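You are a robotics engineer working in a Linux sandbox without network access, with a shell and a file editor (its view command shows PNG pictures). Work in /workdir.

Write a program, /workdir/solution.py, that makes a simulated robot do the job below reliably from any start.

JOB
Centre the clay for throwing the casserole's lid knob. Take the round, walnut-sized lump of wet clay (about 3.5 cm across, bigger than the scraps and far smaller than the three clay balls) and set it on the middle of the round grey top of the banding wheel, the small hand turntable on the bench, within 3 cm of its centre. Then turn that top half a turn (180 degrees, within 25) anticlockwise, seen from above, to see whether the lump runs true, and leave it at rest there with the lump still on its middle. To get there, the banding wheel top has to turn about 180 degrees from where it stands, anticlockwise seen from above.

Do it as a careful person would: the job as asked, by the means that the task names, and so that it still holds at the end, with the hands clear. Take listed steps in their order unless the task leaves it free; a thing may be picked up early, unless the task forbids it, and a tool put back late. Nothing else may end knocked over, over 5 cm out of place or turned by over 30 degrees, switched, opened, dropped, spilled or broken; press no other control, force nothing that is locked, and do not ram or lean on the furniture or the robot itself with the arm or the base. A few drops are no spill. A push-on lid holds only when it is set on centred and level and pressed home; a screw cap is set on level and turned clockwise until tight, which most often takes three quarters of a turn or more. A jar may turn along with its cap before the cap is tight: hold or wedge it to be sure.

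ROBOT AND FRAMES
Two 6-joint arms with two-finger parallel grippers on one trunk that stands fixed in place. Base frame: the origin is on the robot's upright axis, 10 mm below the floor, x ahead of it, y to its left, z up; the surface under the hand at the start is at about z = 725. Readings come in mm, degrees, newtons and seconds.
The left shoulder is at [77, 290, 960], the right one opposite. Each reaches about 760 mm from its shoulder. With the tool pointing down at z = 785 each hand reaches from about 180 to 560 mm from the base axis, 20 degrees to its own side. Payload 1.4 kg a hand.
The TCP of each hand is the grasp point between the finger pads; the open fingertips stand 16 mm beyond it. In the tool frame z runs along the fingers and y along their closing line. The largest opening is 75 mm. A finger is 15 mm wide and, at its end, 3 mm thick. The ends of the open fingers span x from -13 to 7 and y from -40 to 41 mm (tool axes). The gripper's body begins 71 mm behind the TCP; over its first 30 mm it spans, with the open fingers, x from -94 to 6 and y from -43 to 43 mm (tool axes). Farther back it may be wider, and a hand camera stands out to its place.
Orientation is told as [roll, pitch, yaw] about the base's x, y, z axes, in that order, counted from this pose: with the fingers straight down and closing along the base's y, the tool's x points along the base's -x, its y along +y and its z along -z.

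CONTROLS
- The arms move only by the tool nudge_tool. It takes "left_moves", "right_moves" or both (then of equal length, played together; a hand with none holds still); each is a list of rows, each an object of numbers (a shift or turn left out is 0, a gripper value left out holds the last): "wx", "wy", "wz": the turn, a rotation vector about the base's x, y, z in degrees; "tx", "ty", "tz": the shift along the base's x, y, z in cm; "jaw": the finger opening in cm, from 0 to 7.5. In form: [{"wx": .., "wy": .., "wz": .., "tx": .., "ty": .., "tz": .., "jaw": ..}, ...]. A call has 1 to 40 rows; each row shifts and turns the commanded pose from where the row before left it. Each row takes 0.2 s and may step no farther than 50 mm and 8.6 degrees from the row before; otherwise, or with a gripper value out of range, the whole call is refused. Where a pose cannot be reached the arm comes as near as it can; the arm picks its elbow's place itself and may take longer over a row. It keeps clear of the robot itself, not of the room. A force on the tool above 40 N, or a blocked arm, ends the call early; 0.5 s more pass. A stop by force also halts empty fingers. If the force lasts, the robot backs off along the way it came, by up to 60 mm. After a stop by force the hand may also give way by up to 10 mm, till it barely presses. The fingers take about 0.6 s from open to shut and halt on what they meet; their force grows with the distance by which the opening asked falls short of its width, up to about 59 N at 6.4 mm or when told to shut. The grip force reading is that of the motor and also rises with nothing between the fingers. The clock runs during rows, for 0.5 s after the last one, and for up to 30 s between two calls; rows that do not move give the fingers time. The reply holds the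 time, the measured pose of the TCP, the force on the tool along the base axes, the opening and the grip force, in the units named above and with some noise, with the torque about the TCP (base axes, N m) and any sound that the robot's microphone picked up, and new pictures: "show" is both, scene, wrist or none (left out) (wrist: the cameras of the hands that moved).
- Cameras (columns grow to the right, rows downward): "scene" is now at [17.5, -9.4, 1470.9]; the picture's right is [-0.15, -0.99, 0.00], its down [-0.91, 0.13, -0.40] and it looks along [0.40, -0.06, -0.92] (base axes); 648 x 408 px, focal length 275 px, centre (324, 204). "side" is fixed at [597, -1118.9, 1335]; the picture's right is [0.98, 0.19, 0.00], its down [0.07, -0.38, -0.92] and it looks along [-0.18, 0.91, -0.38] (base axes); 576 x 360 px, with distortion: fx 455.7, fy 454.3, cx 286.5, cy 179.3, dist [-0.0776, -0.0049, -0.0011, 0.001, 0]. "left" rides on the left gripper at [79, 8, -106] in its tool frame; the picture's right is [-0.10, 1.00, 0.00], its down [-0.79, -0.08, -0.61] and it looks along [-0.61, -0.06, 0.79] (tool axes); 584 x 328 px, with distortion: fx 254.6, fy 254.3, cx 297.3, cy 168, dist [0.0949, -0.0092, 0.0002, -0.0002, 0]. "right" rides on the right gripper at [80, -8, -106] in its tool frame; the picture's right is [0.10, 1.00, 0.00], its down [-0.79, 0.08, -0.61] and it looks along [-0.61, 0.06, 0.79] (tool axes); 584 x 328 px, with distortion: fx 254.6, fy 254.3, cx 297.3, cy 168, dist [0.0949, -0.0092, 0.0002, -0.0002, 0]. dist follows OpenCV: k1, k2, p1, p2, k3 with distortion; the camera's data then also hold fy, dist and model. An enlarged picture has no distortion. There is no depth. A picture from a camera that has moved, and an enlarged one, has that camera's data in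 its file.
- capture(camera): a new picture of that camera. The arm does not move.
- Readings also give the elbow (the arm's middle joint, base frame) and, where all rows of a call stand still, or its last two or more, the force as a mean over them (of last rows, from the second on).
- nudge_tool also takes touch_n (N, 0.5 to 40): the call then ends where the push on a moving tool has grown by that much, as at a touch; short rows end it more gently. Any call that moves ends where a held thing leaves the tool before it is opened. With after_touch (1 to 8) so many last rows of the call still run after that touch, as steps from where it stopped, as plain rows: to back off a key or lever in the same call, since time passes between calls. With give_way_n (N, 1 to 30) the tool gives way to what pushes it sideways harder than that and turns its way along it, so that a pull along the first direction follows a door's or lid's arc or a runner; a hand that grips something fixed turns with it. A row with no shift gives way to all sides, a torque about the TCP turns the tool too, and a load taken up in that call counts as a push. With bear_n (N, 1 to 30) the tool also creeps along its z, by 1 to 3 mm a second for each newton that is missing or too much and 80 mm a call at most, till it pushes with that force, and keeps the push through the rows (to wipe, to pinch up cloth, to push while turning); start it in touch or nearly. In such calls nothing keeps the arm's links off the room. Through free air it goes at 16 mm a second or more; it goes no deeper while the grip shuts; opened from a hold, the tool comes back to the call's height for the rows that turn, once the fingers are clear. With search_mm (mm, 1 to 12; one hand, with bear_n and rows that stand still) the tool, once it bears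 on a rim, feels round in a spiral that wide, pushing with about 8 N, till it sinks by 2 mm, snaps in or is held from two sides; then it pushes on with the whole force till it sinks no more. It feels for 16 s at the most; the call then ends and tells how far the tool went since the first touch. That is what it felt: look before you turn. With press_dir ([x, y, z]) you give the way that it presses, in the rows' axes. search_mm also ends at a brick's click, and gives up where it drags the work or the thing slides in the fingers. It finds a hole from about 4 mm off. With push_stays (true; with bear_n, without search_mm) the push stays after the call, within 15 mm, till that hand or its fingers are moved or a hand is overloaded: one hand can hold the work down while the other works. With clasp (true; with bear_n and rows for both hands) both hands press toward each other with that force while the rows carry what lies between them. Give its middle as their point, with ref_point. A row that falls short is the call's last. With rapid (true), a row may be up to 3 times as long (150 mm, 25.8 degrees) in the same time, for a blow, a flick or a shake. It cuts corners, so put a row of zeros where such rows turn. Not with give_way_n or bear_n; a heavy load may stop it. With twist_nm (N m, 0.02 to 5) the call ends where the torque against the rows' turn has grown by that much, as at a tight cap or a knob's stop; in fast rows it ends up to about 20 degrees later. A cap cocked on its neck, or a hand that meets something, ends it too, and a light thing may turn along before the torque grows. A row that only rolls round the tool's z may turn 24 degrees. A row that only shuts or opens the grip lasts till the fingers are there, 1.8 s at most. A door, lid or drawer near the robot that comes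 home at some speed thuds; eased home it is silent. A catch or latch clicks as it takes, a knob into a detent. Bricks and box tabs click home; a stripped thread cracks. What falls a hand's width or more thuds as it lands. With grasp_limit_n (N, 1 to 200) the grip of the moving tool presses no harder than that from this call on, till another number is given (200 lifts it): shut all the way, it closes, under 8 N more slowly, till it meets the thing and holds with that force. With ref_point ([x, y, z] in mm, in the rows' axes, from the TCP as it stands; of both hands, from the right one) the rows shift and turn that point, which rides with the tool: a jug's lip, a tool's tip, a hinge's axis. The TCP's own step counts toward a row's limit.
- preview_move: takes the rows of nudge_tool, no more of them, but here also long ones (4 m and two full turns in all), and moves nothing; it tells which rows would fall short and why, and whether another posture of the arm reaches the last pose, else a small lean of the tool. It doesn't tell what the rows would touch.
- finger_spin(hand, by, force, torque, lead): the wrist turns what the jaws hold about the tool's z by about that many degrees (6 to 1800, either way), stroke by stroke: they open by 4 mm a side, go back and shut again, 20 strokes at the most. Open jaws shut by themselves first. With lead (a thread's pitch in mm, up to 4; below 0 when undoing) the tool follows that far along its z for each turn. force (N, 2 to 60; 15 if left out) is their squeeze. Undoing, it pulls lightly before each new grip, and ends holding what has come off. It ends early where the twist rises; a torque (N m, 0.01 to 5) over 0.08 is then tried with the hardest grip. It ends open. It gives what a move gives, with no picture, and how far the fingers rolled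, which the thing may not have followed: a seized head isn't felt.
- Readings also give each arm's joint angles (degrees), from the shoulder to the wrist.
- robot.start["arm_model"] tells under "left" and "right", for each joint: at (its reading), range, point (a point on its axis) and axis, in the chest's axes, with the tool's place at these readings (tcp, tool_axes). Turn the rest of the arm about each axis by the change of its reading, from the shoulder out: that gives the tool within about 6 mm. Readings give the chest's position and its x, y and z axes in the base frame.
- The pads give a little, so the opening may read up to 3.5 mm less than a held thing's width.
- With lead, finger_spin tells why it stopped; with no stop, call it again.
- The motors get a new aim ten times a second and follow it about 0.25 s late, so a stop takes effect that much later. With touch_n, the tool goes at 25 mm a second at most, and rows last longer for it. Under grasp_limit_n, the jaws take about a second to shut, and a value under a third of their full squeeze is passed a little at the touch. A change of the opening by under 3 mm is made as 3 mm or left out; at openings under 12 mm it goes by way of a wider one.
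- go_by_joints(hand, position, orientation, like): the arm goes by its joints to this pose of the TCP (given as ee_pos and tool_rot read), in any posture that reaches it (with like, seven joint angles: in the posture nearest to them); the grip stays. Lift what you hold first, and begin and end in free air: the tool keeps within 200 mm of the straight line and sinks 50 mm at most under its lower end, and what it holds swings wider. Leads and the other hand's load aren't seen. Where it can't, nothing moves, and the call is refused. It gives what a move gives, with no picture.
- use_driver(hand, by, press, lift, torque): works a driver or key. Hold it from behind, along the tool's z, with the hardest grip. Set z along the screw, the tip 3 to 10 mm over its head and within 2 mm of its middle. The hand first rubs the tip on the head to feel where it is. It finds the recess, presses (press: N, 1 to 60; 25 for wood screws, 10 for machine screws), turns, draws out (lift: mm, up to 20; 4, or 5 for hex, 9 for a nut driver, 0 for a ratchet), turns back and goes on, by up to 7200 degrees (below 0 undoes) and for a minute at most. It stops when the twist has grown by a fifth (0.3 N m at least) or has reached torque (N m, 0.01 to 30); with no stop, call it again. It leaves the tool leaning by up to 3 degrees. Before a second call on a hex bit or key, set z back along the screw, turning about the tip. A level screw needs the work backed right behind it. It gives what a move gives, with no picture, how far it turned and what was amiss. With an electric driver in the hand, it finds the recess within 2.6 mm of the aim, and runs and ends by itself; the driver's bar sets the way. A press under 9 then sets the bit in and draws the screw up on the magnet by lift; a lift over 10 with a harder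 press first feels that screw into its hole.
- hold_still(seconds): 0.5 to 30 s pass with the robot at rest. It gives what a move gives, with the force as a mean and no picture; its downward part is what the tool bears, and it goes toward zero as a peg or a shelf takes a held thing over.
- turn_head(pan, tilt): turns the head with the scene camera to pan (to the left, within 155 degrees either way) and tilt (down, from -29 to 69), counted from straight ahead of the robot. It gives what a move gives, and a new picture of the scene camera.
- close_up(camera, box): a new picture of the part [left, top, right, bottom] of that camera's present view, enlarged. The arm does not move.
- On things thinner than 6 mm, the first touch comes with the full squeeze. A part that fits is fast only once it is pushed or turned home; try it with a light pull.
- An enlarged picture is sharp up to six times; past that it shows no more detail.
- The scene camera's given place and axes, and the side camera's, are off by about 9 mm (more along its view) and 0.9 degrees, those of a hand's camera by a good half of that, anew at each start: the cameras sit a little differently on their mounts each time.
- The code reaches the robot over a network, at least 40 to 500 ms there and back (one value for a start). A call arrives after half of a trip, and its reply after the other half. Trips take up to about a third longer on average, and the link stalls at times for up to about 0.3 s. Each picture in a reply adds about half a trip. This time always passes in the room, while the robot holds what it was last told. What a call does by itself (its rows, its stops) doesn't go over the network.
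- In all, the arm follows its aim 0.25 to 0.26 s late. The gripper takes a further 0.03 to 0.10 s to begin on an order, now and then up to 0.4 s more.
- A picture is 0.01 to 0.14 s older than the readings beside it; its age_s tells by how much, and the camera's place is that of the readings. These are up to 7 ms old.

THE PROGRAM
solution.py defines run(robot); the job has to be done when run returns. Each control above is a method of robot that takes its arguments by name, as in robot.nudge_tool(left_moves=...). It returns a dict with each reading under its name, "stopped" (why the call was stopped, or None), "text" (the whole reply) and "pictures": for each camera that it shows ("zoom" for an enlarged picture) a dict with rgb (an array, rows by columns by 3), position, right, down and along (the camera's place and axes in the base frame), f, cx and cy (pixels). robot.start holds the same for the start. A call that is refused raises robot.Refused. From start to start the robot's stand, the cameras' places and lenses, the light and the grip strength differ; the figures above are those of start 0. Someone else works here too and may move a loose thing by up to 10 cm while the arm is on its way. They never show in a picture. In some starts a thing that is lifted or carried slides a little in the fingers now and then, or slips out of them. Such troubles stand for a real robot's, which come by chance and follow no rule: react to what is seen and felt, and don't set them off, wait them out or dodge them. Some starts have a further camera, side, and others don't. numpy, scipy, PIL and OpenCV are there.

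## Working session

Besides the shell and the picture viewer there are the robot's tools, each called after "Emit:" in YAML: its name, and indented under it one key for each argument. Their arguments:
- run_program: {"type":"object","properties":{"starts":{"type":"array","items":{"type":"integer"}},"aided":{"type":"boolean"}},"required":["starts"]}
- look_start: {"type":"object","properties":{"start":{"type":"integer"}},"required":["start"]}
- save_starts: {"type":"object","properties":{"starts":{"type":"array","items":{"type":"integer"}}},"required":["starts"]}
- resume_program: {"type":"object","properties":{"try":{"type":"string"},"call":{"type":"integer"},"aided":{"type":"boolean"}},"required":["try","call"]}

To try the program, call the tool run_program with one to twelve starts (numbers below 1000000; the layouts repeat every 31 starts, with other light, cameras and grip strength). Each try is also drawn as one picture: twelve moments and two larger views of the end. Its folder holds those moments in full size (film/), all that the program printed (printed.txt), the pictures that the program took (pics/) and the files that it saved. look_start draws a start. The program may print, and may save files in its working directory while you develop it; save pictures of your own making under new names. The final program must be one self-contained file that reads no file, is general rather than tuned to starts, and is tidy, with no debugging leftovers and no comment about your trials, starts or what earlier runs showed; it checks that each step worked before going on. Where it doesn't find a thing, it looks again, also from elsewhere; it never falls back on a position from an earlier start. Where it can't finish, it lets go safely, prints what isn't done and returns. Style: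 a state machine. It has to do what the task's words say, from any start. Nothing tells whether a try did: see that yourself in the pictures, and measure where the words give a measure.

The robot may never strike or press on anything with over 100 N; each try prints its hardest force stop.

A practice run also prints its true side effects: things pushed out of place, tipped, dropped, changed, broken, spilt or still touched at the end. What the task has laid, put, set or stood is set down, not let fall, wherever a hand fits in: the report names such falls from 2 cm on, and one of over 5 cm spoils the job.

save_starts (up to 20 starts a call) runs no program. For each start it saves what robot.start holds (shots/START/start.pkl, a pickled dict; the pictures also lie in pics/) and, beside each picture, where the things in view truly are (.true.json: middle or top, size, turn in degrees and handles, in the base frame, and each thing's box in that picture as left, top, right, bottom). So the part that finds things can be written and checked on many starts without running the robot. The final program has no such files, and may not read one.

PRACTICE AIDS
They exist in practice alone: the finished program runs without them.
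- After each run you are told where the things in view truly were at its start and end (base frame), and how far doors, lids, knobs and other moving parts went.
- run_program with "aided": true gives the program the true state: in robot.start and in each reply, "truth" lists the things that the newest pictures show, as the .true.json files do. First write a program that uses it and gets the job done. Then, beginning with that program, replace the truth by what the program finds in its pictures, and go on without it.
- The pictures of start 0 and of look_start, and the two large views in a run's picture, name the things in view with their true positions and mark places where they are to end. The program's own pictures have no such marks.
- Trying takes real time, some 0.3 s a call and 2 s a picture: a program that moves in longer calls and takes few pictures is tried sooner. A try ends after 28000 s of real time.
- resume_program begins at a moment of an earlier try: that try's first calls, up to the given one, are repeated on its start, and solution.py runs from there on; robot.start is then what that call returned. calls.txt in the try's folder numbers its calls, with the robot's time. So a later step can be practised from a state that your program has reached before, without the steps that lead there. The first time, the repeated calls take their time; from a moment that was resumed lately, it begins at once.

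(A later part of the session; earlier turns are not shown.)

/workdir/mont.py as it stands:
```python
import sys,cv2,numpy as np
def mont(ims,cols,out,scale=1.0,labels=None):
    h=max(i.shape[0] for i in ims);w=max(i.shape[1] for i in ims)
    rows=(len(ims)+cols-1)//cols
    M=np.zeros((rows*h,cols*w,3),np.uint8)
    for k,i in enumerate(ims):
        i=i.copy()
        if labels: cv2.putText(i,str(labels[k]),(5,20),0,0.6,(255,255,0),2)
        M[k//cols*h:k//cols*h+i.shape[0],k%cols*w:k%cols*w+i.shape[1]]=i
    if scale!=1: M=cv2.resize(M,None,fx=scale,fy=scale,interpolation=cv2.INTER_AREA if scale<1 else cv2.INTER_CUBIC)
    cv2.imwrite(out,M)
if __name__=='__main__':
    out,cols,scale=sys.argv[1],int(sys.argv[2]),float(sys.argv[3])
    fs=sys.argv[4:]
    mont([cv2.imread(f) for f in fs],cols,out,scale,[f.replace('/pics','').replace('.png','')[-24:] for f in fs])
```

View /workdir/v/a.png

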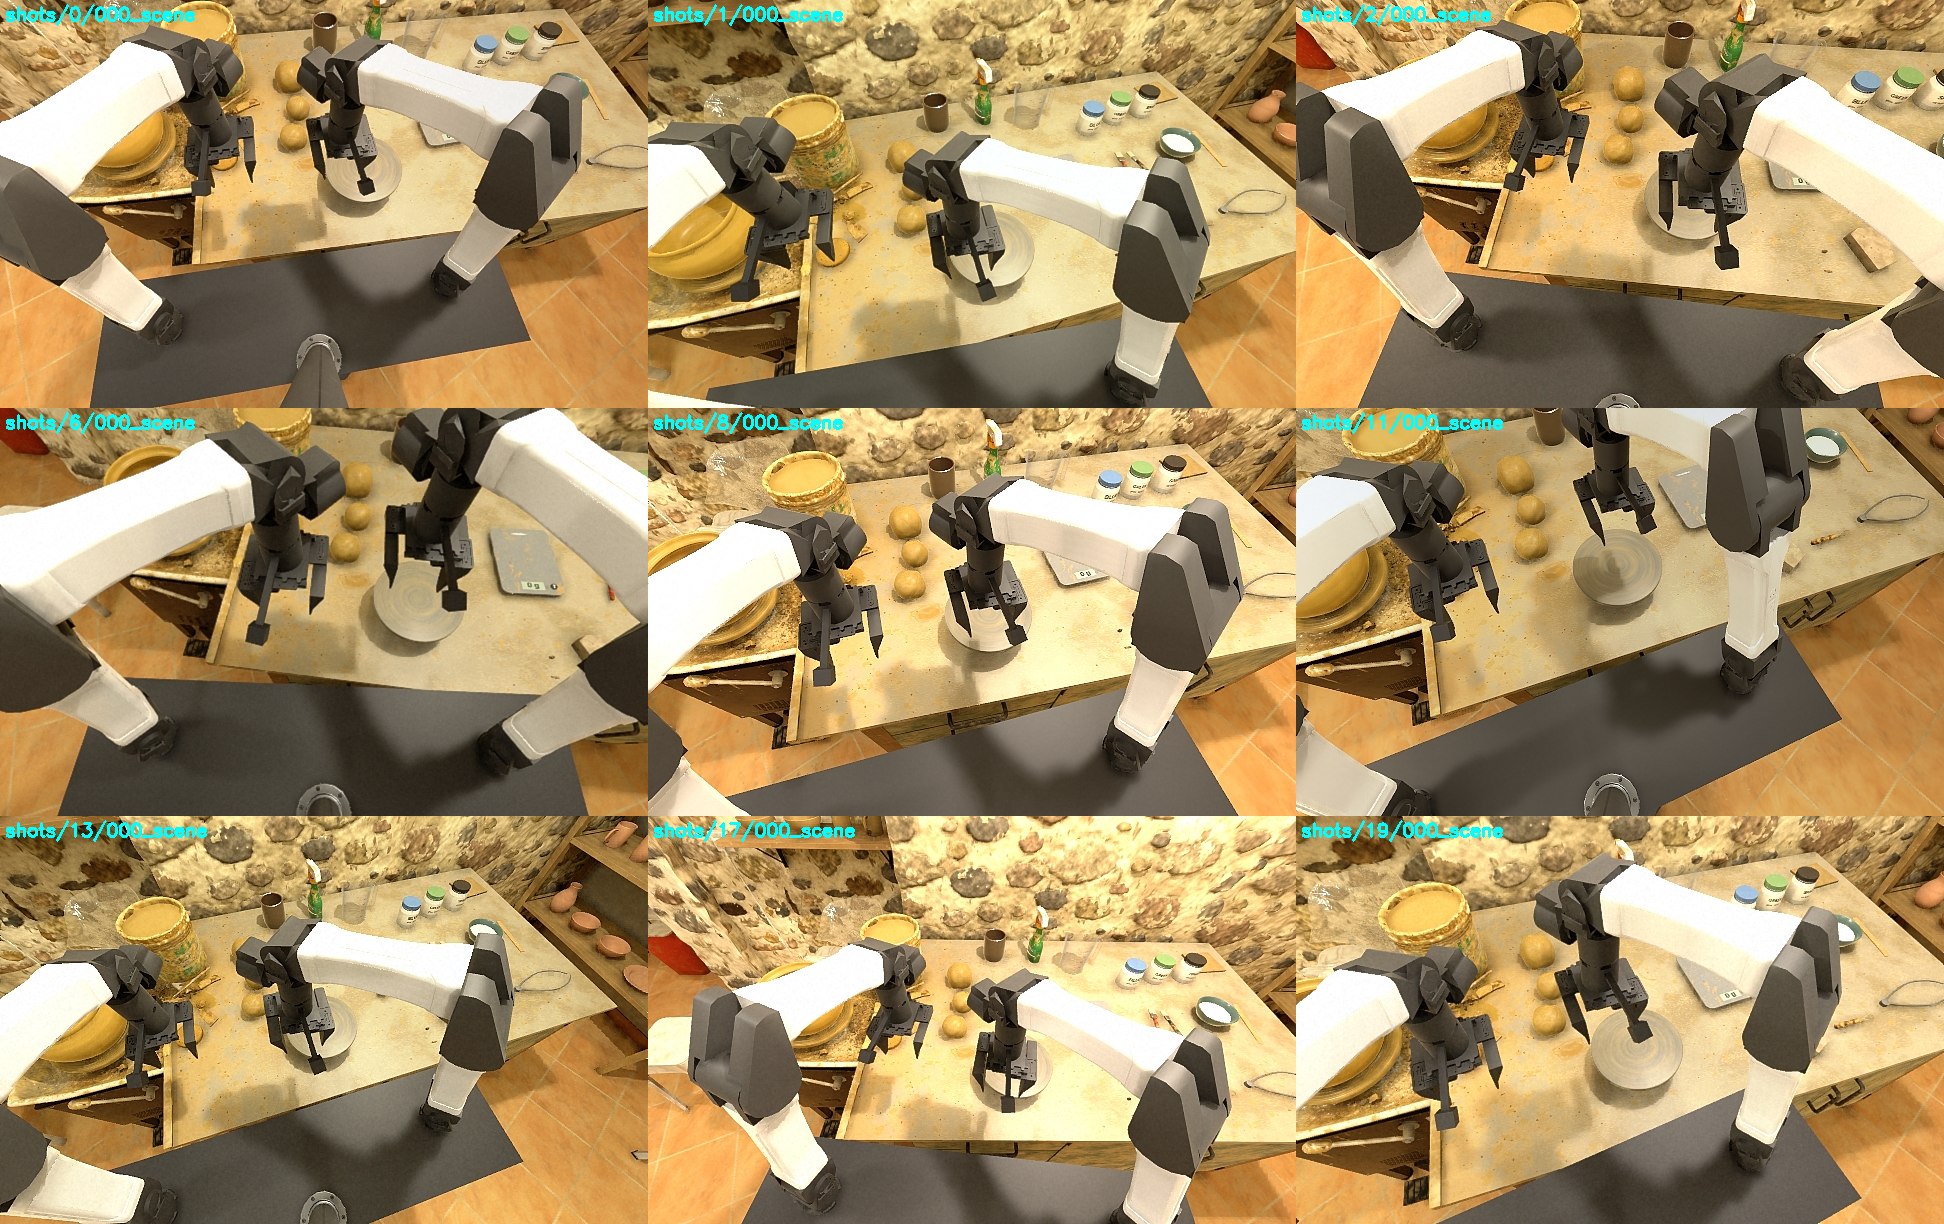

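View /workdir/v/b.png

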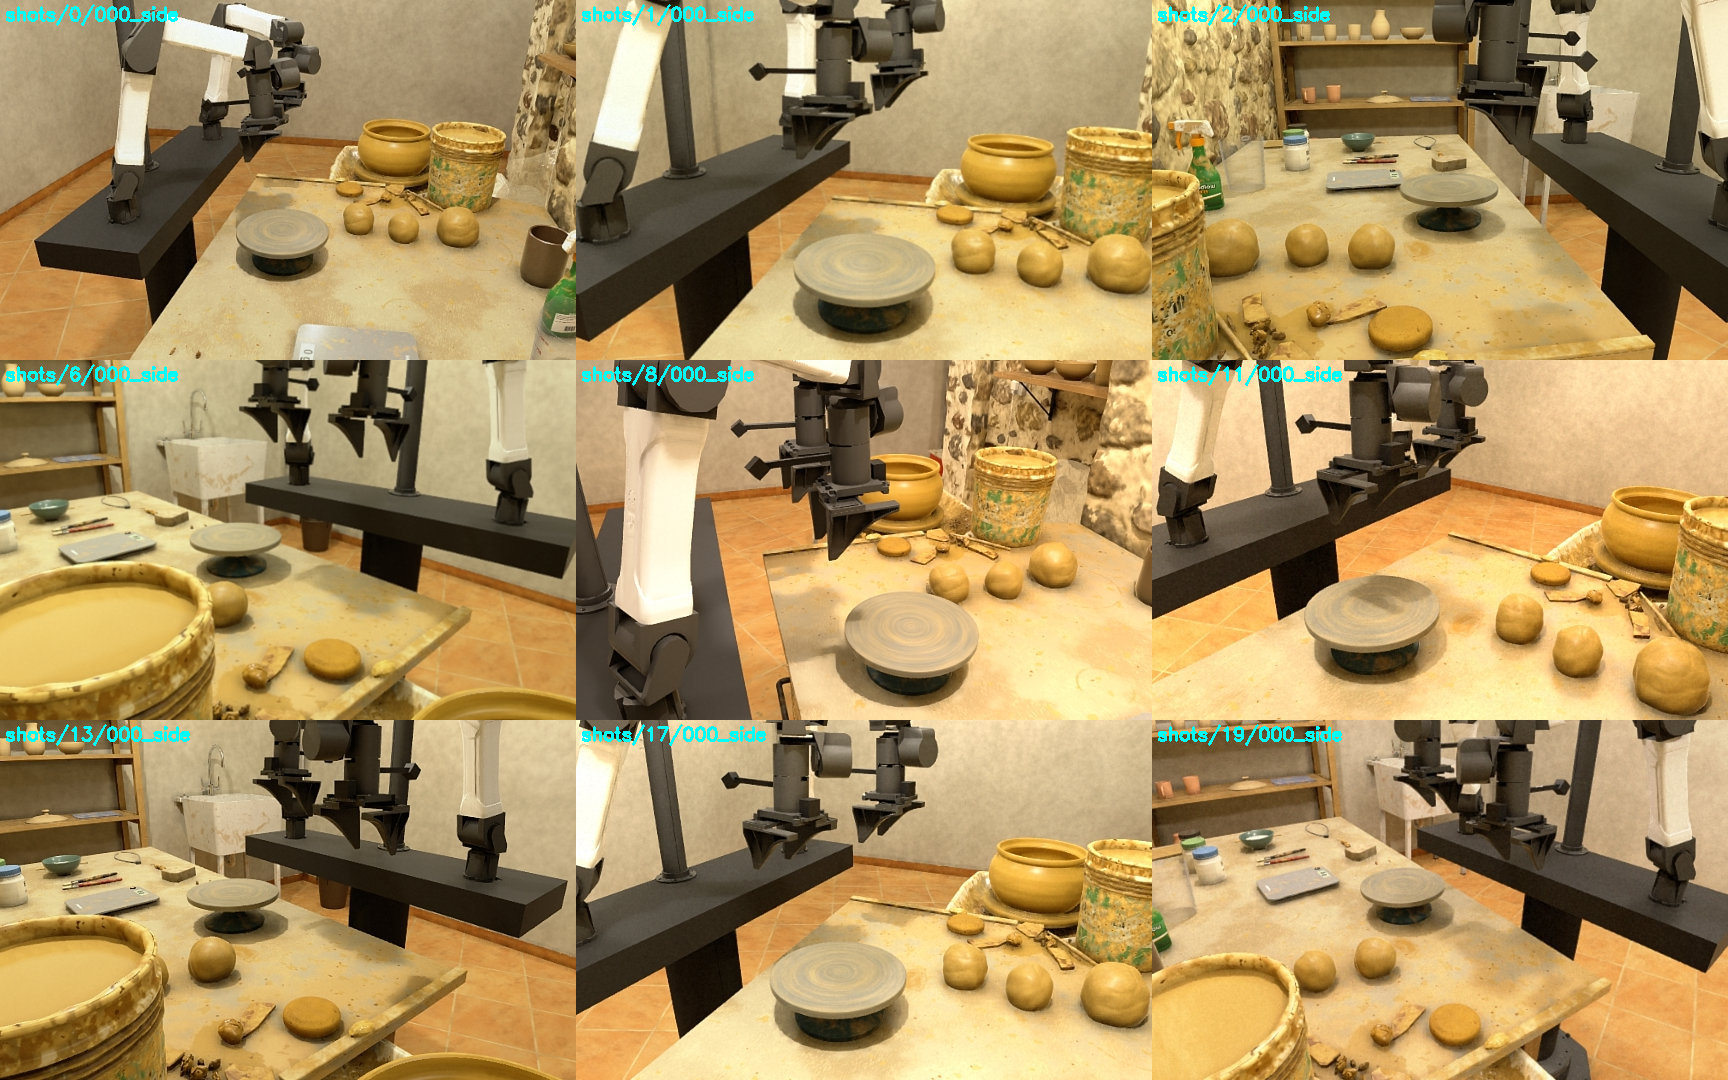

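View /workdir/v/c.png

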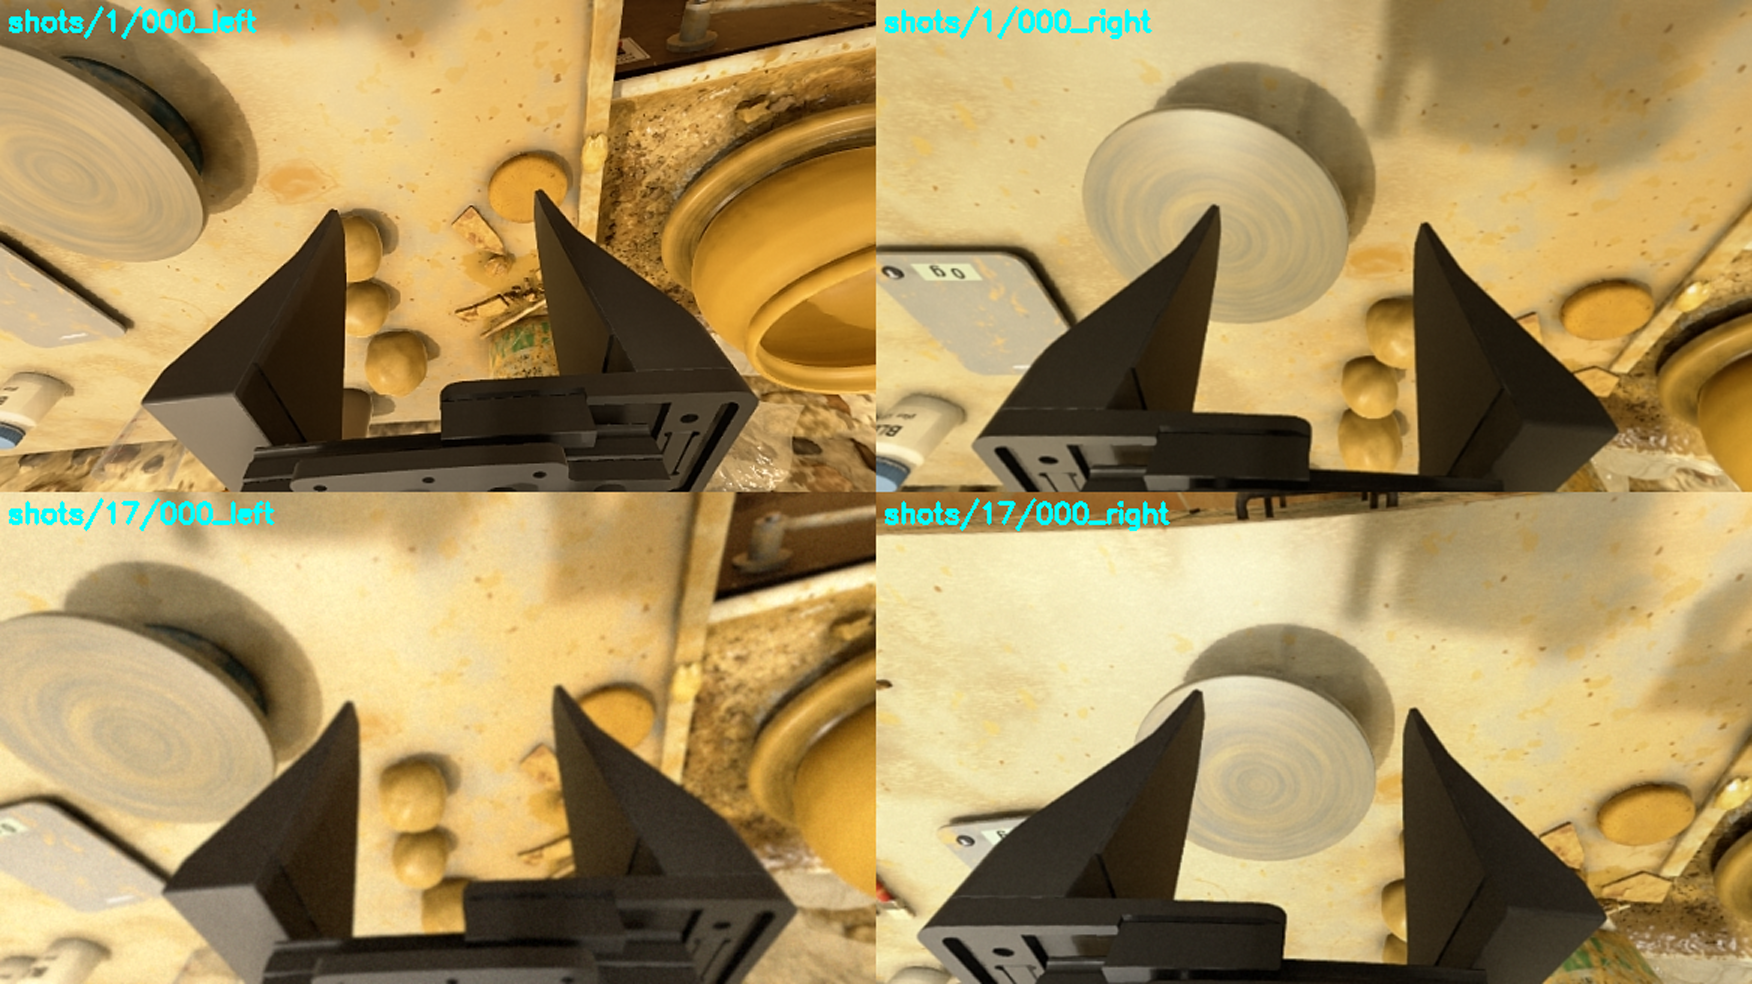

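```bash
cd /workdir && cat > kin.py <<'E'
import pickle,numpy as np
from scipy.spatial.transform import Rotation as Rot
from scipy.optimize import least_squares
R0=np.diag([-1.,1,-1])
class Arm:
    def __init__(s,d,h):
        m=d['arm_model'][h];s.m=m;s.at=np.array(m['at']);s.p=np.array(m['point'])+d['chest position'];s.a=np.array(m['axis'])
        s.tcp=np.array(m['tcp'])+d['chest position'];s.R=np.array(m['tool_axes']).T;s.rng=np.array(m['range']);s.idx=[0,1,3,4,5,6]
    def fk(s,q):
        p=s.tcp.copy();R=s.R.copy()
        for k,i in list(enumerate(s.idx))[::-1]:
            r=Rot.from_rotvec(s.a[i]*np.radians(q[k]-s.at[i])).as_matrix()
            p=s.p[i]+r@(p-s.p[i]);R=r@R
        return p,R
    def ik(s,p,R,q0=None):
        def f(q):
            a,b=s.fk(q);return np.r_[a-p,200*Rot.from_matrix(b@R.T).as_rotvec()]
        r=least_squares(f,s.at[s.idx] if q0 is None else q0,bounds=(s.rng[s.idx,0],s.rng[s.idx,1]),max_nfev=40)
        return r.x,np.linalg.norm(r.fun)
def ori(yaw,lean,roll=0):
    return Rot.from_euler('xyz',[roll,-lean,yaw],degrees=True).as_matrix()@R0
if __name__=='__main__':
    d=pickle.load(open('shots/0/start.pkl','rb'))
    A=Arm(d,'left')
    np.set_printoptions(precision=0,suppress=True)
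    for P in [(655,177,742),(705,196,738),(600,275,733),(432,-193,822)]:
        print(P)
        for yaw in range(-180,180,20):
            ok=[]
            for lean in range(-60,61,5):
                q,e=A.ik(np.array(P,float),ori(yaw,lean))
                if e<1: ok.append((lean,q))
            if ok: 
                b=min(ok,key=lambda t:abs(t[0]))
                print('  yaw',yaw,[o[0] for o in ok],b[1])
E
time python3 kin.py
```

```text
(655, 177, 742)
  yaw -60 [40, 45, 50, 55, 60] [  6.  80.  33.  40.  59. -46.]
  yaw -40 [30, 35, 40, 45, 50, 55, 60] [ 10.  86.  19.  49.  75. -27.]
  yaw -20 [30, 35, 40, 45, 50, 55, 60] [11. 78. 36. 37. 86. -8.]
  yaw 0 [30, 35, 40, 45, 50, 55, 60] [13. 78. 35. 37. 96. 11.]
  yaw 20 [35, 40, 45, 50, 55, 60] [ 15.  76.  41.  33. 109.  30.]
  yaw 40 [40, 45, 50, 55, 60] [ 18.  85.  22.  48. 123.  50.]
(705, 196, 738)
  yaw -60 [60] [ -0.  95.  14.  30.  41. -41.]
  yaw -40 [45, 50, 55, 60] [  5.  87.  24.  30.  66. -27.]
  yaw -20 [40, 45, 50, 55, 60] [ 8. 87. 22. 32. 82. -9.]
  yaw 0 [40, 45, 50, 55, 60] [10. 86. 24. 31. 97.  8.]
  yaw 20 [45, 50, 55, 60] [ 13.  85.  28.  27. 113.  25.]
  yaw 40 [60] [ 18.  89.  26.  23. 137.  39.]
(600, 275, 733)
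  yaw -120 [-60, -55, -50, -45, -40, -35, -30, -25, -20, -15, -10, -5, 0, 5] [   7.   75.   41.   64.   90. -113.]
  yaw -100 [-15, -10, -5, 0] [  7.  89.  14.  78.  90. -93.]
  yaw -80 [15, 20, 25, 30, 35, 40, 45, 50, 55, 60] [  3.  88.  14.  75.  75. -77.]
  yaw -60 [15, 20, 25, 30, 35, 40, 45, 50, 55, 60] [  3.  79.  31.  61.  77. -56.]
  yaw -40 [15, 20, 25, 30, 35, 40, 45, 50, 55, 60] [  3.  76.  38.  54.  81. -36.]
  yaw -20 [15, 20, 25, 30, 35, 40, 45, 50, 55, 60] [  3.  75.  41.  50.  86. -17.]
  yaw 0 [15, 20, 25, 30, 35, 40, 45, 50, 55, 60] [ 3. 75. 41. 49. 91.  3.]
  yaw 20 [15, 20, 25, 30, 35, 40, 45, 50, 55, 60] [ 3. 75. 40. 51. 96. 22.]
  yaw 40 [15, 20, 25, 30, 35, 40, 45, 50, 55, 60] [  3.  77.  36.  56. 100.  42.]
  yaw 60 [15, 20, 25, 30, 35, 40, 45, 50, 55, 60] [  3.  81.  29.  64. 103.  62.]
  yaw 80 [20, 25, 30, 35, 40] [  4.  88.  14.  76. 110.  84.]
  yaw 100 [-45, -40, -35, -30, -25, -20, -15, -10, -5, 0, 5] [-2. 82. 27. 71. 90. 98.]
  yaw 120 [-55, -50, -45, -40, -35, -30, -25, -20, -15, -10, -5] [ -3.  71.  51.  56.  86. 117.]
(432, -193, 822)
  yaw -100 [45, 50, 55, 60] [ 46.  73.  32.  45.  55. -44.]
  yaw -80 [35, 40, 45, 50, 55, 60] [ 50.  76.  24.  50.  73. -25.]
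  yaw -60 [35, 40, 45, 50, 55, 60] [52. 68. 39. 38. 86. -6.]
  yaw -40 [35, 40, 45, 50, 55, 60] [54. 69. 37. 40. 98. 12.]
  yaw -20 [40, 45, 50, 55, 60] [ 57.  68.  40.  38. 113.  30.]
  yaw 0 [50, 55, 60] [ 61.  74.  30.  45. 132.  49.]
real	0m30.824s
user	0m30.168s
sys	0m0.192s
```

```bash
cd /workdir && cat > solution.py <<'E'
import numpy as np, pickle
from scipy.spatial.transform import Rotation as Rot
R0=np.diag([-1.,1,-1])
def ori(yaw,lean,roll=0):
    return Rot.from_euler('xyz',[roll,-lean,yaw],degrees=True).as_matrix()@R0
def proj(c,P):
    d=np.asarray(P,float)-c['position'];z=d@c['along']
    return np.array([c['cx']+c['f']*(d@c['right'])/z,c['cy']+c['f']*(d@c['down'])/z])
def run(robot):
    np.set_printoptions(precision=1,suppress=True)
    log=[]
    S={'r':robot.start}
    def pose(h):
        r=S['r'];return np.array(r[h+'_ee_pos']),Rot.from_euler('xyz',r[h+'_tool_rot'],degrees=True).as_matrix()@R0
    cmd={h:pose(h) for h in('left','right')}
    def rec(tag,r):
        log.append((tag,r));return r
    def move(h,p,R,step=40,jaw=None,**k):
        p0,Ra=cmd[h];dp=np.array(p,float)-p0;w=Rot.from_matrix(R@Ra.T).as_rotvec(degrees=True)
        n=int(max(1,np.ceil(np.linalg.norm(dp)/step),np.ceil(np.linalg.norm(w)/7)))
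        row=dict(zip(['tx','ty','tz','wx','wy','wz'],map(float,np.r_[dp/10,w]/n)))
        if jaw is not None: row['jaw']=jaw
        r=robot.nudge_tool(**{h+'_moves':[row]*n},**k);S['r']=r;cmd[h]=(np.array(p,float),R)
        a,b=pose(h)
        print(r['clock'],h,'cmd',cmd[h][0],'err',a-p,Rot.from_matrix(b@R.T).as_rotvec(degrees=True),'F',r[h+'_wrist_force'],r[h+'_width'],r['stopped'],r[h+'_joint angles'])
        return rec('move',r)
    T={ (t['name'],'top' in t):t for t in robot.start['truth']} if isinstance(robot.start['truth'],list) else print(robot.start['truth'])
    L=np.array(T['small clay lump',False]['centre']);W=np.array(T['banding wheel',True]['top'])
    rec('start',robot.start)
    move('left',[300,480,1020],ori(35,0))
    move('right',[300,-480,1020],ori(-35,0))
    r=rec('head',robot.turn_head(pan=5,tilt=55));c=r['pictures']['scene']
    print(r['text'])
    for nm,P,hw in(('L',L,54),('L2',L,110),('W',W,75)):
        u=proj(c,P);r=rec(nm,robot.close_up(camera='scene',box=[int(u[0]-hw),int(u[1]-hw*.63),int(u[0]+hw),int(u[1]+hw*.63)]))
        print({k:(v if k!='rgb' else v.shape) for k,v in r['pictures']['zoom'].items()},r.keys())
    print(r['text'])
    u=proj(c,W);r=rec('Wsq',robot.close_up(camera='scene',box=[int(u[0]-50),int(u[1]-50),int(u[0]+50),int(u[1]+50)]))
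    print({k:(v if k!='rgb' else v.shape) for k,v in r['pictures']['zoom'].items()})
    yaw=np.degrees(np.arctan2(L[1]-300,L[0]-60))
    move('left',[450,230,930],ori(yaw,0),show='wrist')
    move('left',L+[-130,25,130],ori(yaw,10),show='wrist')
    R=ori(yaw,33)
    move('left',L+[-40,8,100],R,show='wrist')
    r=move('left',L+[-10,2,50],R,show='both')
    u=proj(r['pictures']['left'],L)
    rec('Lw',robot.close_up(camera='left',box=[int(u[0]-100),int(u[1]-60),int(u[0]+100),int(u[1]+60)]))
    r=move('left',L+[0,0,15],R,step=10,jaw=6,show='both')
    print(r['text'])
    rec('side',robot.capture(camera='side'))
    r=move('left',L+[0,0,15],R)
    r=move('left',L+[0,0,15],R)
    r=move('left',L+[0,0,-15],R,step=3,touch_n=6,show='wrist')
    print(r['text'])
    c=log[0][1]['pictures']['side'];u=proj(c,L)
    rec('sidez',robot.close_up(camera='side',box=[int(u[0]-80),int(u[1]-60),int(u[0]+80),int(min(359,u[1]+40))]))
    r=move('left',L+[0,0,-15],R)
    r=move('left',L+[0,0,15],R)
    print(robot.preview_move(left_moves=[{'tx':15}]))
    pickle.dump(log,open('log.pkl','wb'))
E
```

```text
(no output)
```

Emit:
run_program:
  starts: [0]
  aided: true

```text
start 0: the program ran to its end; ended at 20 s after 21 calls; force stops 0; side effects: none; picture: runs/002_start0/film.png
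truly, at the start (base frame, mm): small clay lump middle [655.0, 177.0, 739.0]; banding wheel top [404.0, -193.0, 806.0], turned 169.0 degrees; banding wheel top middle [404.0, -193.0, 797.0], turned to -0.0 degrees (shut 0.0, open 360.0); banding wheel middle [404.0, -193.0, 750.0], turned 169.0 degrees; muddy round sponge middle [540.0, 223.0, 736.0]; middle-sized clay ball middle [580.0, -5.0, 756.0]; wet clay dab middle [508.0, 294.0, 738.0]; pointed wooden rib middle [599.0, 158.0, 728.0], turned -91.0 degrees; top bench drawer middle [412.0, -126.0, 584.0], slid to 0.0 (shut 0.0, open 360.0)
truly, at the end (base frame, mm): small clay lump middle [655.0, 177.0, 739.0]; banding wheel top [404.0, -193.0, 806.0], turned 169.0 degrees; banding wheel top middle [404.0, -193.0, 797.0], turned to -0.0 degrees (shut 0.0, open 360.0); pointed wooden rib middle [599.0, 158.0, 728.0], turned -91.0 degrees; dry clay scrap middle [705.0, 213.0, 731.0], turned 8.0 degrees; dry clay scrap middle [716.0, 197.0, 729.0], turned -67.0 degrees; wet clay scrap middle [733.0, 192.0, 732.0]; wet clay scrap middle [729.0, 217.0, 734.0]; wet clay scrap middle [718.0, 244.0, 730.0]; square wooden rib middle [684.0, 267.0, 727.0], turned -91.0 degrees; muddy round sponge middle [540.0, 223.0, 736.0]; long wooden rib middle [753.0, 139.0, 729.0], turned -91.0 degrees; dry clay scrap middle [781.0, 169.0, 727.0], turned -61.0 degrees; wooden modelling stick middle [775.0, 199.0, 729.0], turned -54.0 degrees; dry clay scrap middle [774.0, 242.0, 727.0], turned -101.0 degrees; wet clay dab middle [508.0, 294.0, 738.0]
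truly, parts that move: banding wheel top turns from 0 (shut) to 360 (open) degrees: -0 at the start, -0 to -0 on the way, -0 at the end; top bench drawer slides from 0 (shut) to 360 (open) mm: 0 at the start, 0 to 0 on the way, 0 at the end
66.0, 735.0], [657.0, 195.0, 740.0], [641.0, 187.0, 735.0], [653.0, 160.0, 739.0]], 'top_z': 753.0}, {'name': 'banding wheel', 'top': [404.0, -193.0, 806.0], 'size': [150.0, 150.0], 'yaw': 169.0}, {'name': 'banding wheel top', 'centre': [404.0, -193.0, 797.0], 'handles': [[425.0, -87.0, 799.0]], 'moves': 'turns', 'axis': [0.0, 0.0, 1.0], 'pivot': [404.0, -193.0, 784.0], 'now': -0.0, 'shut_open': [0.0, 360.0]}, {'name': 'pointed wooden rib', 'centre': [599.0, 158.0, 728.0], 'size': [64.0, 85.0, 6.0], 'yaw': -91.0, 'tilt': 0, 'foot_top_z': [725.0, 731.0]}, {'name': 'dry clay scrap', 'centre': [705.0, 213.0, 731.0], 'size': [20.0, 8.0, 13.0], 'yaw': 8.0, 'tilt': 0, 'foot_top_z': [725.0, 738.0]}, {'name': 'dry clay scrap', 'centre': [716.0, 197.0, 729.0], 'size': [13.0, 10.0, 9.0], 'yaw': -67.0, 'tilt': 0, 'foot_top_z': [725.0, 734.0]}, {'name': 'wet clay scrap', 'centre': [733.0, 192.0, 732.0], 'corners': [[744.0, 200.0, 729.0], [738.0, 204.0, 735.0], [723.0, 187.0, 735.0], [727.0, 179.0, 728.0]], 'top_z': 741.0}, {'name': 'wet clay scrap', 'centre': [729.0, 217.0, 734.0], 'corners': [[737.0, 209.0, 727.0], [731.0, 226.0, 740.0], [719.0, 220.0, 738.0], [731.0, 206.0, 734.0]], 'top_z': 743.0}, {'name': 'wet clay scrap', 'centre': [718.0, 244.0, 730.0], 'corners': [[721.0, 253.0, 728.0], [716.0, 253.0, 729.0], [714.0, 235.0, 729.0], [717.0, 232.0, 732.0]], 'top_z': 738.0}, {'name': 'square wooden rib', 'centre': [684.0, 267.0, 727.0], 'size': [81.0, 63.0, 5.0], 'yaw': -91.0, 'tilt': 0, 'foot_top_z': [725.0, 730.0]}, {'name': 'muddy round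 sponge', 'centre': [540.0, 223.0, 736.0], 'corners': [[578.0, 243.0, 729.0], [520.0, 261.0, 729.0], [502.0, 203.0, 729.0], [559.0, 185.0, 729.0]], 'top_z': 750.0}, {'name': 'long wooden rib', 'centre': [753.0, 139.0, 729.0], 'size': [85.0, 55.0, 8.0], 'yaw': -91.0, 'tilt': 0, 'foot_top_z': [725.0, 733.0]}, {'name': 'dry clay scrap', 'centre': [781.0, 169.0, 727.0], 'size': [51.0, 6.0, 4.0], 'yaw': -61.0, 'tilt': 0, 'foot_top_z': [725.0, 729.0]}, {'name': 'wooden modelling stick', 'centre': [775.0, 199.0, 729.0], 'size': [178.0, 9.0, 9.0], 'yaw': -54.0, 'tilt': 0, 'foot_top_z': [724.0, 734.0]}, {'name': 'dry clay scrap', 'centre': [774.0, 242.0, 727.0], 'size': [20.0, 8.0, 5.0], 'yaw': -101.0, 'tilt': 0, 'foot_top_z': [725.0, 730.0]}, {'name': 'wet clay dab', 'centre': [508.0, 294.0, 738.0], 'corners': [[525.0, 298.0, 736.0], [489.0, 302.0, 737.0], [491.0, 285.0, 736.0], [525.0, 285.0, 736.0]], 'top_z': 744.0}], 'pictures': {}}
```

```bash
cd /workdir; ls runs/002_start0 runs/002_start0/pics; cut -c1-700 runs/002_start0/printed.txt | grep -v '^right_\|^chest'; cat runs/002_start0/calls.txt | cut -c1-120|tail -5
```

```text
runs/002_start0:
calls.txt
film
film.png
log.pkl
pics
printed.txt
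solution.py

runs/002_start0/pics:
000_left.json
000_left.png
000_right.json
000_right.png
000_scene.json
000_scene.png
000_side.json
000_side.png
003_scene.json
003_scene.png
004_zoom.json
004_zoom.png
005_zoom.json
005_zoom.png
006_zoom.json
006_zoom.png
007_zoom.json
007_zoom.png
008_left.json
008_left.png
009_left.json
009_left.png
010_left.json
010_left.png
012_left.json
012_left.png
012_scene.json
012_scene.png
013_zoom.json
013_zoom.png
014_left.json
014_left.png
014_scene.json
014_scene.png
015_side.json
015_side.png
018_left.json
018_left.png
019_zoom.json
019_zoom.png
2.4 left cmd [ 300.  480. 1020.] err [-2.4 -0.2  1.1] [0.2 0.1 0.1] F [-5.5, -4.6, -3.4] 74.9 None [-36.8, 16.4, 0.0, 76.4, 87.3, 90.2, -1.7]
5.0 right cmd [ 300. -480. 1020.] err [-3.4  0.6  1.2] [-0.3  0.1 -0.1] F [-5.2, 4.6, -5.2] 74.9 None [-36.8, 16.0, 0.0, 76.8, 87.1, 90.3, -1.6]
clock: 6.2
left_ee_pos: [297.8, 479.9, 1021.1]
left_tool_rot: [0.1, 0.0, 35.1]
left_wrist_force: [-2.6, -3.3, -2.0]
left_wrist_torque: [0.06, -0.04, 0.02]
left_width: 74.9
left_grip_force: 0.0
left_joint angles: [-36.8, 16.4, 0.0, 76.4, 87.2, 90.1, -1.7]
left_elbow: [136.0, 356.1, 1213.0]
head pan, tilt: [5.0, 55.1]
{'position': array([  33. ,    6.9, 1485. ]), 'right': array([ 0.1, -1. ,  0. ]), 'down': array([-0.8, -0.1, -0.6]), 'along': array([ 0.6,  0. , -0.8]), 'f': 1649.1, 'cx': 522.0, 'cy': 366.0, 'age_s': 0.031, 'rgb': (408, 648, 3)} dict_keys(['stopped', 'text', '6.00 times; it has an f, cx and cy of its own', 'truth', 'pictures'])
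{'position': array([  33. ,    6.9, 1485. ]), 'right': array([ 0.1, -1. ,  0. ]), 'down': array([-0.8, -0.1, -0.6]), 'along': array([ 0.6,  0. , -0.8]), 'f': 809.6, 'cx': 421.2, 'cy': 283.5, 'age_s': 0.037, 'rgb': (408, 648, 3)} dict_keys(['stopped', 'text', '2.95 times; it has an f, cx and cy of its own', 'truth', 'pictures'])
{'position': array([  33. ,    6.9, 1485. ]), 'right': array([ 0.1, -1. ,  0. ]), 'down': array([-0.8, -0.1, -0.6]), 'along': array([ 0.6,  0. , -0.8]), 'f': 1180.4, 'cx': -32.5, 'cy': 51.5, 'age_s': 0.044, 'rgb': (408, 648, 3)} dict_keys(['stopped', 'text', '4.29 times; it has an f, cx and cy of its own', 'truth', 'pictures'])
4.29 times; it has an f, cx and cy of its own
{'position': array([  33. ,    6.9, 1485. ]), 'right': array([ 0.1, -1. ,  0. ]), 'down': array([-0.8, -0.1, -0.6]), 'along': array([ 0.6,  0. , -0.8]), 'f': 1121.4, 'cx': -14.6, 'cy': 61.2, 'age_s': 0.05, 'rgb': (408, 648, 3)}
9.0 left cmd [450. 230. 930.] err [0.4 1.  3.6] [-0.1 -0.5  0.4] F [-10.3, 2.2, -2.4] 74.9 None [10.1, 39.0, 0.0, 62.6, 77.8, 90.0, -1.2]
10.3 left cmd [525. 202. 869.] err [-0.7  0.2  6.5] [-0.  -0.2 -0.1] F [-13.1, 3.7, -0.8] 74.9 None [11.9, 50.3, 0.0, 55.6, 63.9, 90.0, 0.0]
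11.7 left cmd [615. 185. 839.] err [ 0.6 -0.6  9. ] [-0.  -0.5  0. ] F [-7.5, 1.3, 0.8] 74.9 None [11.8, 51.0, 0.0, 65.0, 30.5, 90.2, 0.1]
12.8 left cmd [645. 179. 789.] err [1.  0.6 6.8] [-0.1 -0.7  0.1] F [-13.8, 1.9, 1.1] 74.9 None [11.7, 63.5, 0.0, 53.5, 29.3, 90.2, 0.1]
14.4 left cmd [655. 177. 754.] err [0.2 0.5 5.7] [ 0.1 -0.1  0.1] F [-9.6, 2.0, 2.0] 60.0 None [11.7, 70.6, 0.0, 47.6, 28.8, 90.2, 0.1]
clock: 14.4
left_ee_pos: [655.2, 177.5, 759.7]
left_tool_rot: [0.1, -33.1, -11.6]
left_wrist_force: [-9.6, 2.0, 2.0]
left_wrist_torque: [0.03, -0.02, 0.05]
left_width: 60.0
left_grip_force: 0.0
left_joint angles: [11.7, 70.6, 0.0, 47.6, 28.8, 90.2, 0.1]
left_elbow: [323.0, 245.0, 1048.0]
left joints allow a turn about the tool's z of: [120.0, -120.0]
head pan, tilt: [5.0, 55.1]
15.5 left cmd [655. 177. 754.] err [0.3 0.5 5.8] [ 0.1 -0.1  0.1] F [-7.9, 1.4, 1.0] 60.0 None [11.7, 70.6, 0.0, 47.6, 28.8, 90.2, 0.1]
16.3 left cmd [655. 177. 754.] err [0.3 0.5 5.8] [ 0.1 -0.1  0.1] F [-8.1, 0.8, 0.9] 60.0 None [11.7, 70.6, 0.0, 47.6, 28.8, 90.2, 0.1]
17.8 left cmd [655. 177. 724.] err [ 0.3 -0.1 27.2] [ 0.1 -0.1  0.2] F [4.4, -1.4, 0.4] 60.0 stopped in row 5 (left hand): the force on the tool changed by as much as was asked; the commanded pose now lies on the row's line, as far along as the tool got [11.7, 71.6, 0.0, 47.6, 27.8, 90.2, 0.1]
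clock: 17.8
left_ee_pos: [655.3, 176.9, 751.2]
left_tool_rot: [0.2, -33.1, -11.6]
left_wrist_force: [4.4, -1.4, 0.4]
left_wrist_torque: [0.02, -0.02, 0.01]
left_width: 60.0
left_grip_force: 0.0
left_joint angles: [11.7, 71.6, 0.0, 47.6, 27.8, 90.2, 0.1]
left_elbow: [324.9, 244.9, 1042.9]
left joints allow a turn about the tool's z of: [120.0, -120.0]
head pan, tilt: [5.0, 55.1]
stopped in row 5 (left hand): the force on the tool changed by as much as was asked; the commanded pose now lies on the row's line, as far along as the tool got
18.8 left cmd [655. 177. 724.] err [ 0.   0.2 27.1] [ 0.2 -0.   0.2] F [2.0, -0.9, -1.2] 60.0 None [11.7, 71.6, 0.0, 47.6, 27.9, 90.2, 0.1]
19.6 left cmd [655. 177. 754.] err [-5.3  1.7 15.1] [0.5 1.4 0.2] F [-4.4, 0.3, -2.3] 60.0 None [11.7, 69.7, 0.0, 46.6, 32.2, 90.2, 0.1]
{'stopped': None, 'text': 'left hand would fall short: row 1 (row 1: the arm is stretched; short by 131.0 mm and 0.0 degrees; no clear posture reaches the last pose from here)', 'left hand would fall short': 'row 1 (row 1: the arm is stretched; short by 131.0 mm and 0.0 degrees; no clear posture reaches the last pose from here)', 'truth': [{'name': 'small clay lump', 'centre': [655.0, 177.0, 739.0], 'corners': [[669.0, 166.0, 735.0], [657.0, 195.0, 740.0], [641.0, 187.0, 735.0], [653.0, 160.0, 739.0]], 'top_z': 753.0}, {'name': 'banding wheel', 'top': [404.0, -193.0, 806.0], 'size': [150.0, 150.0], 'yaw': 169.0}, {'name': 'banding wheel top', 'centre': [404.0, -193.0, 797.0], 'handles': [[42
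17 17.8 s nudge_tool
18 17.9 s close_up
19 18.8 s nudge_tool
20 19.6 s nudge_tool
21 19.6 s preview_move
```

```bash
cd /workdir && P=runs/002_start0/pics; python3 mont.py v/a.png 2 1 $P/00{3_scene,4_zoom,5_zoom,6_zoom}.png; python3 mont.py v/b.png 3 1 $P/{008_left,009_left,010_left,012_left,013_zoom,014_left,014_scene,015_side,019_zoom}.png
```

```text
(no output)
```

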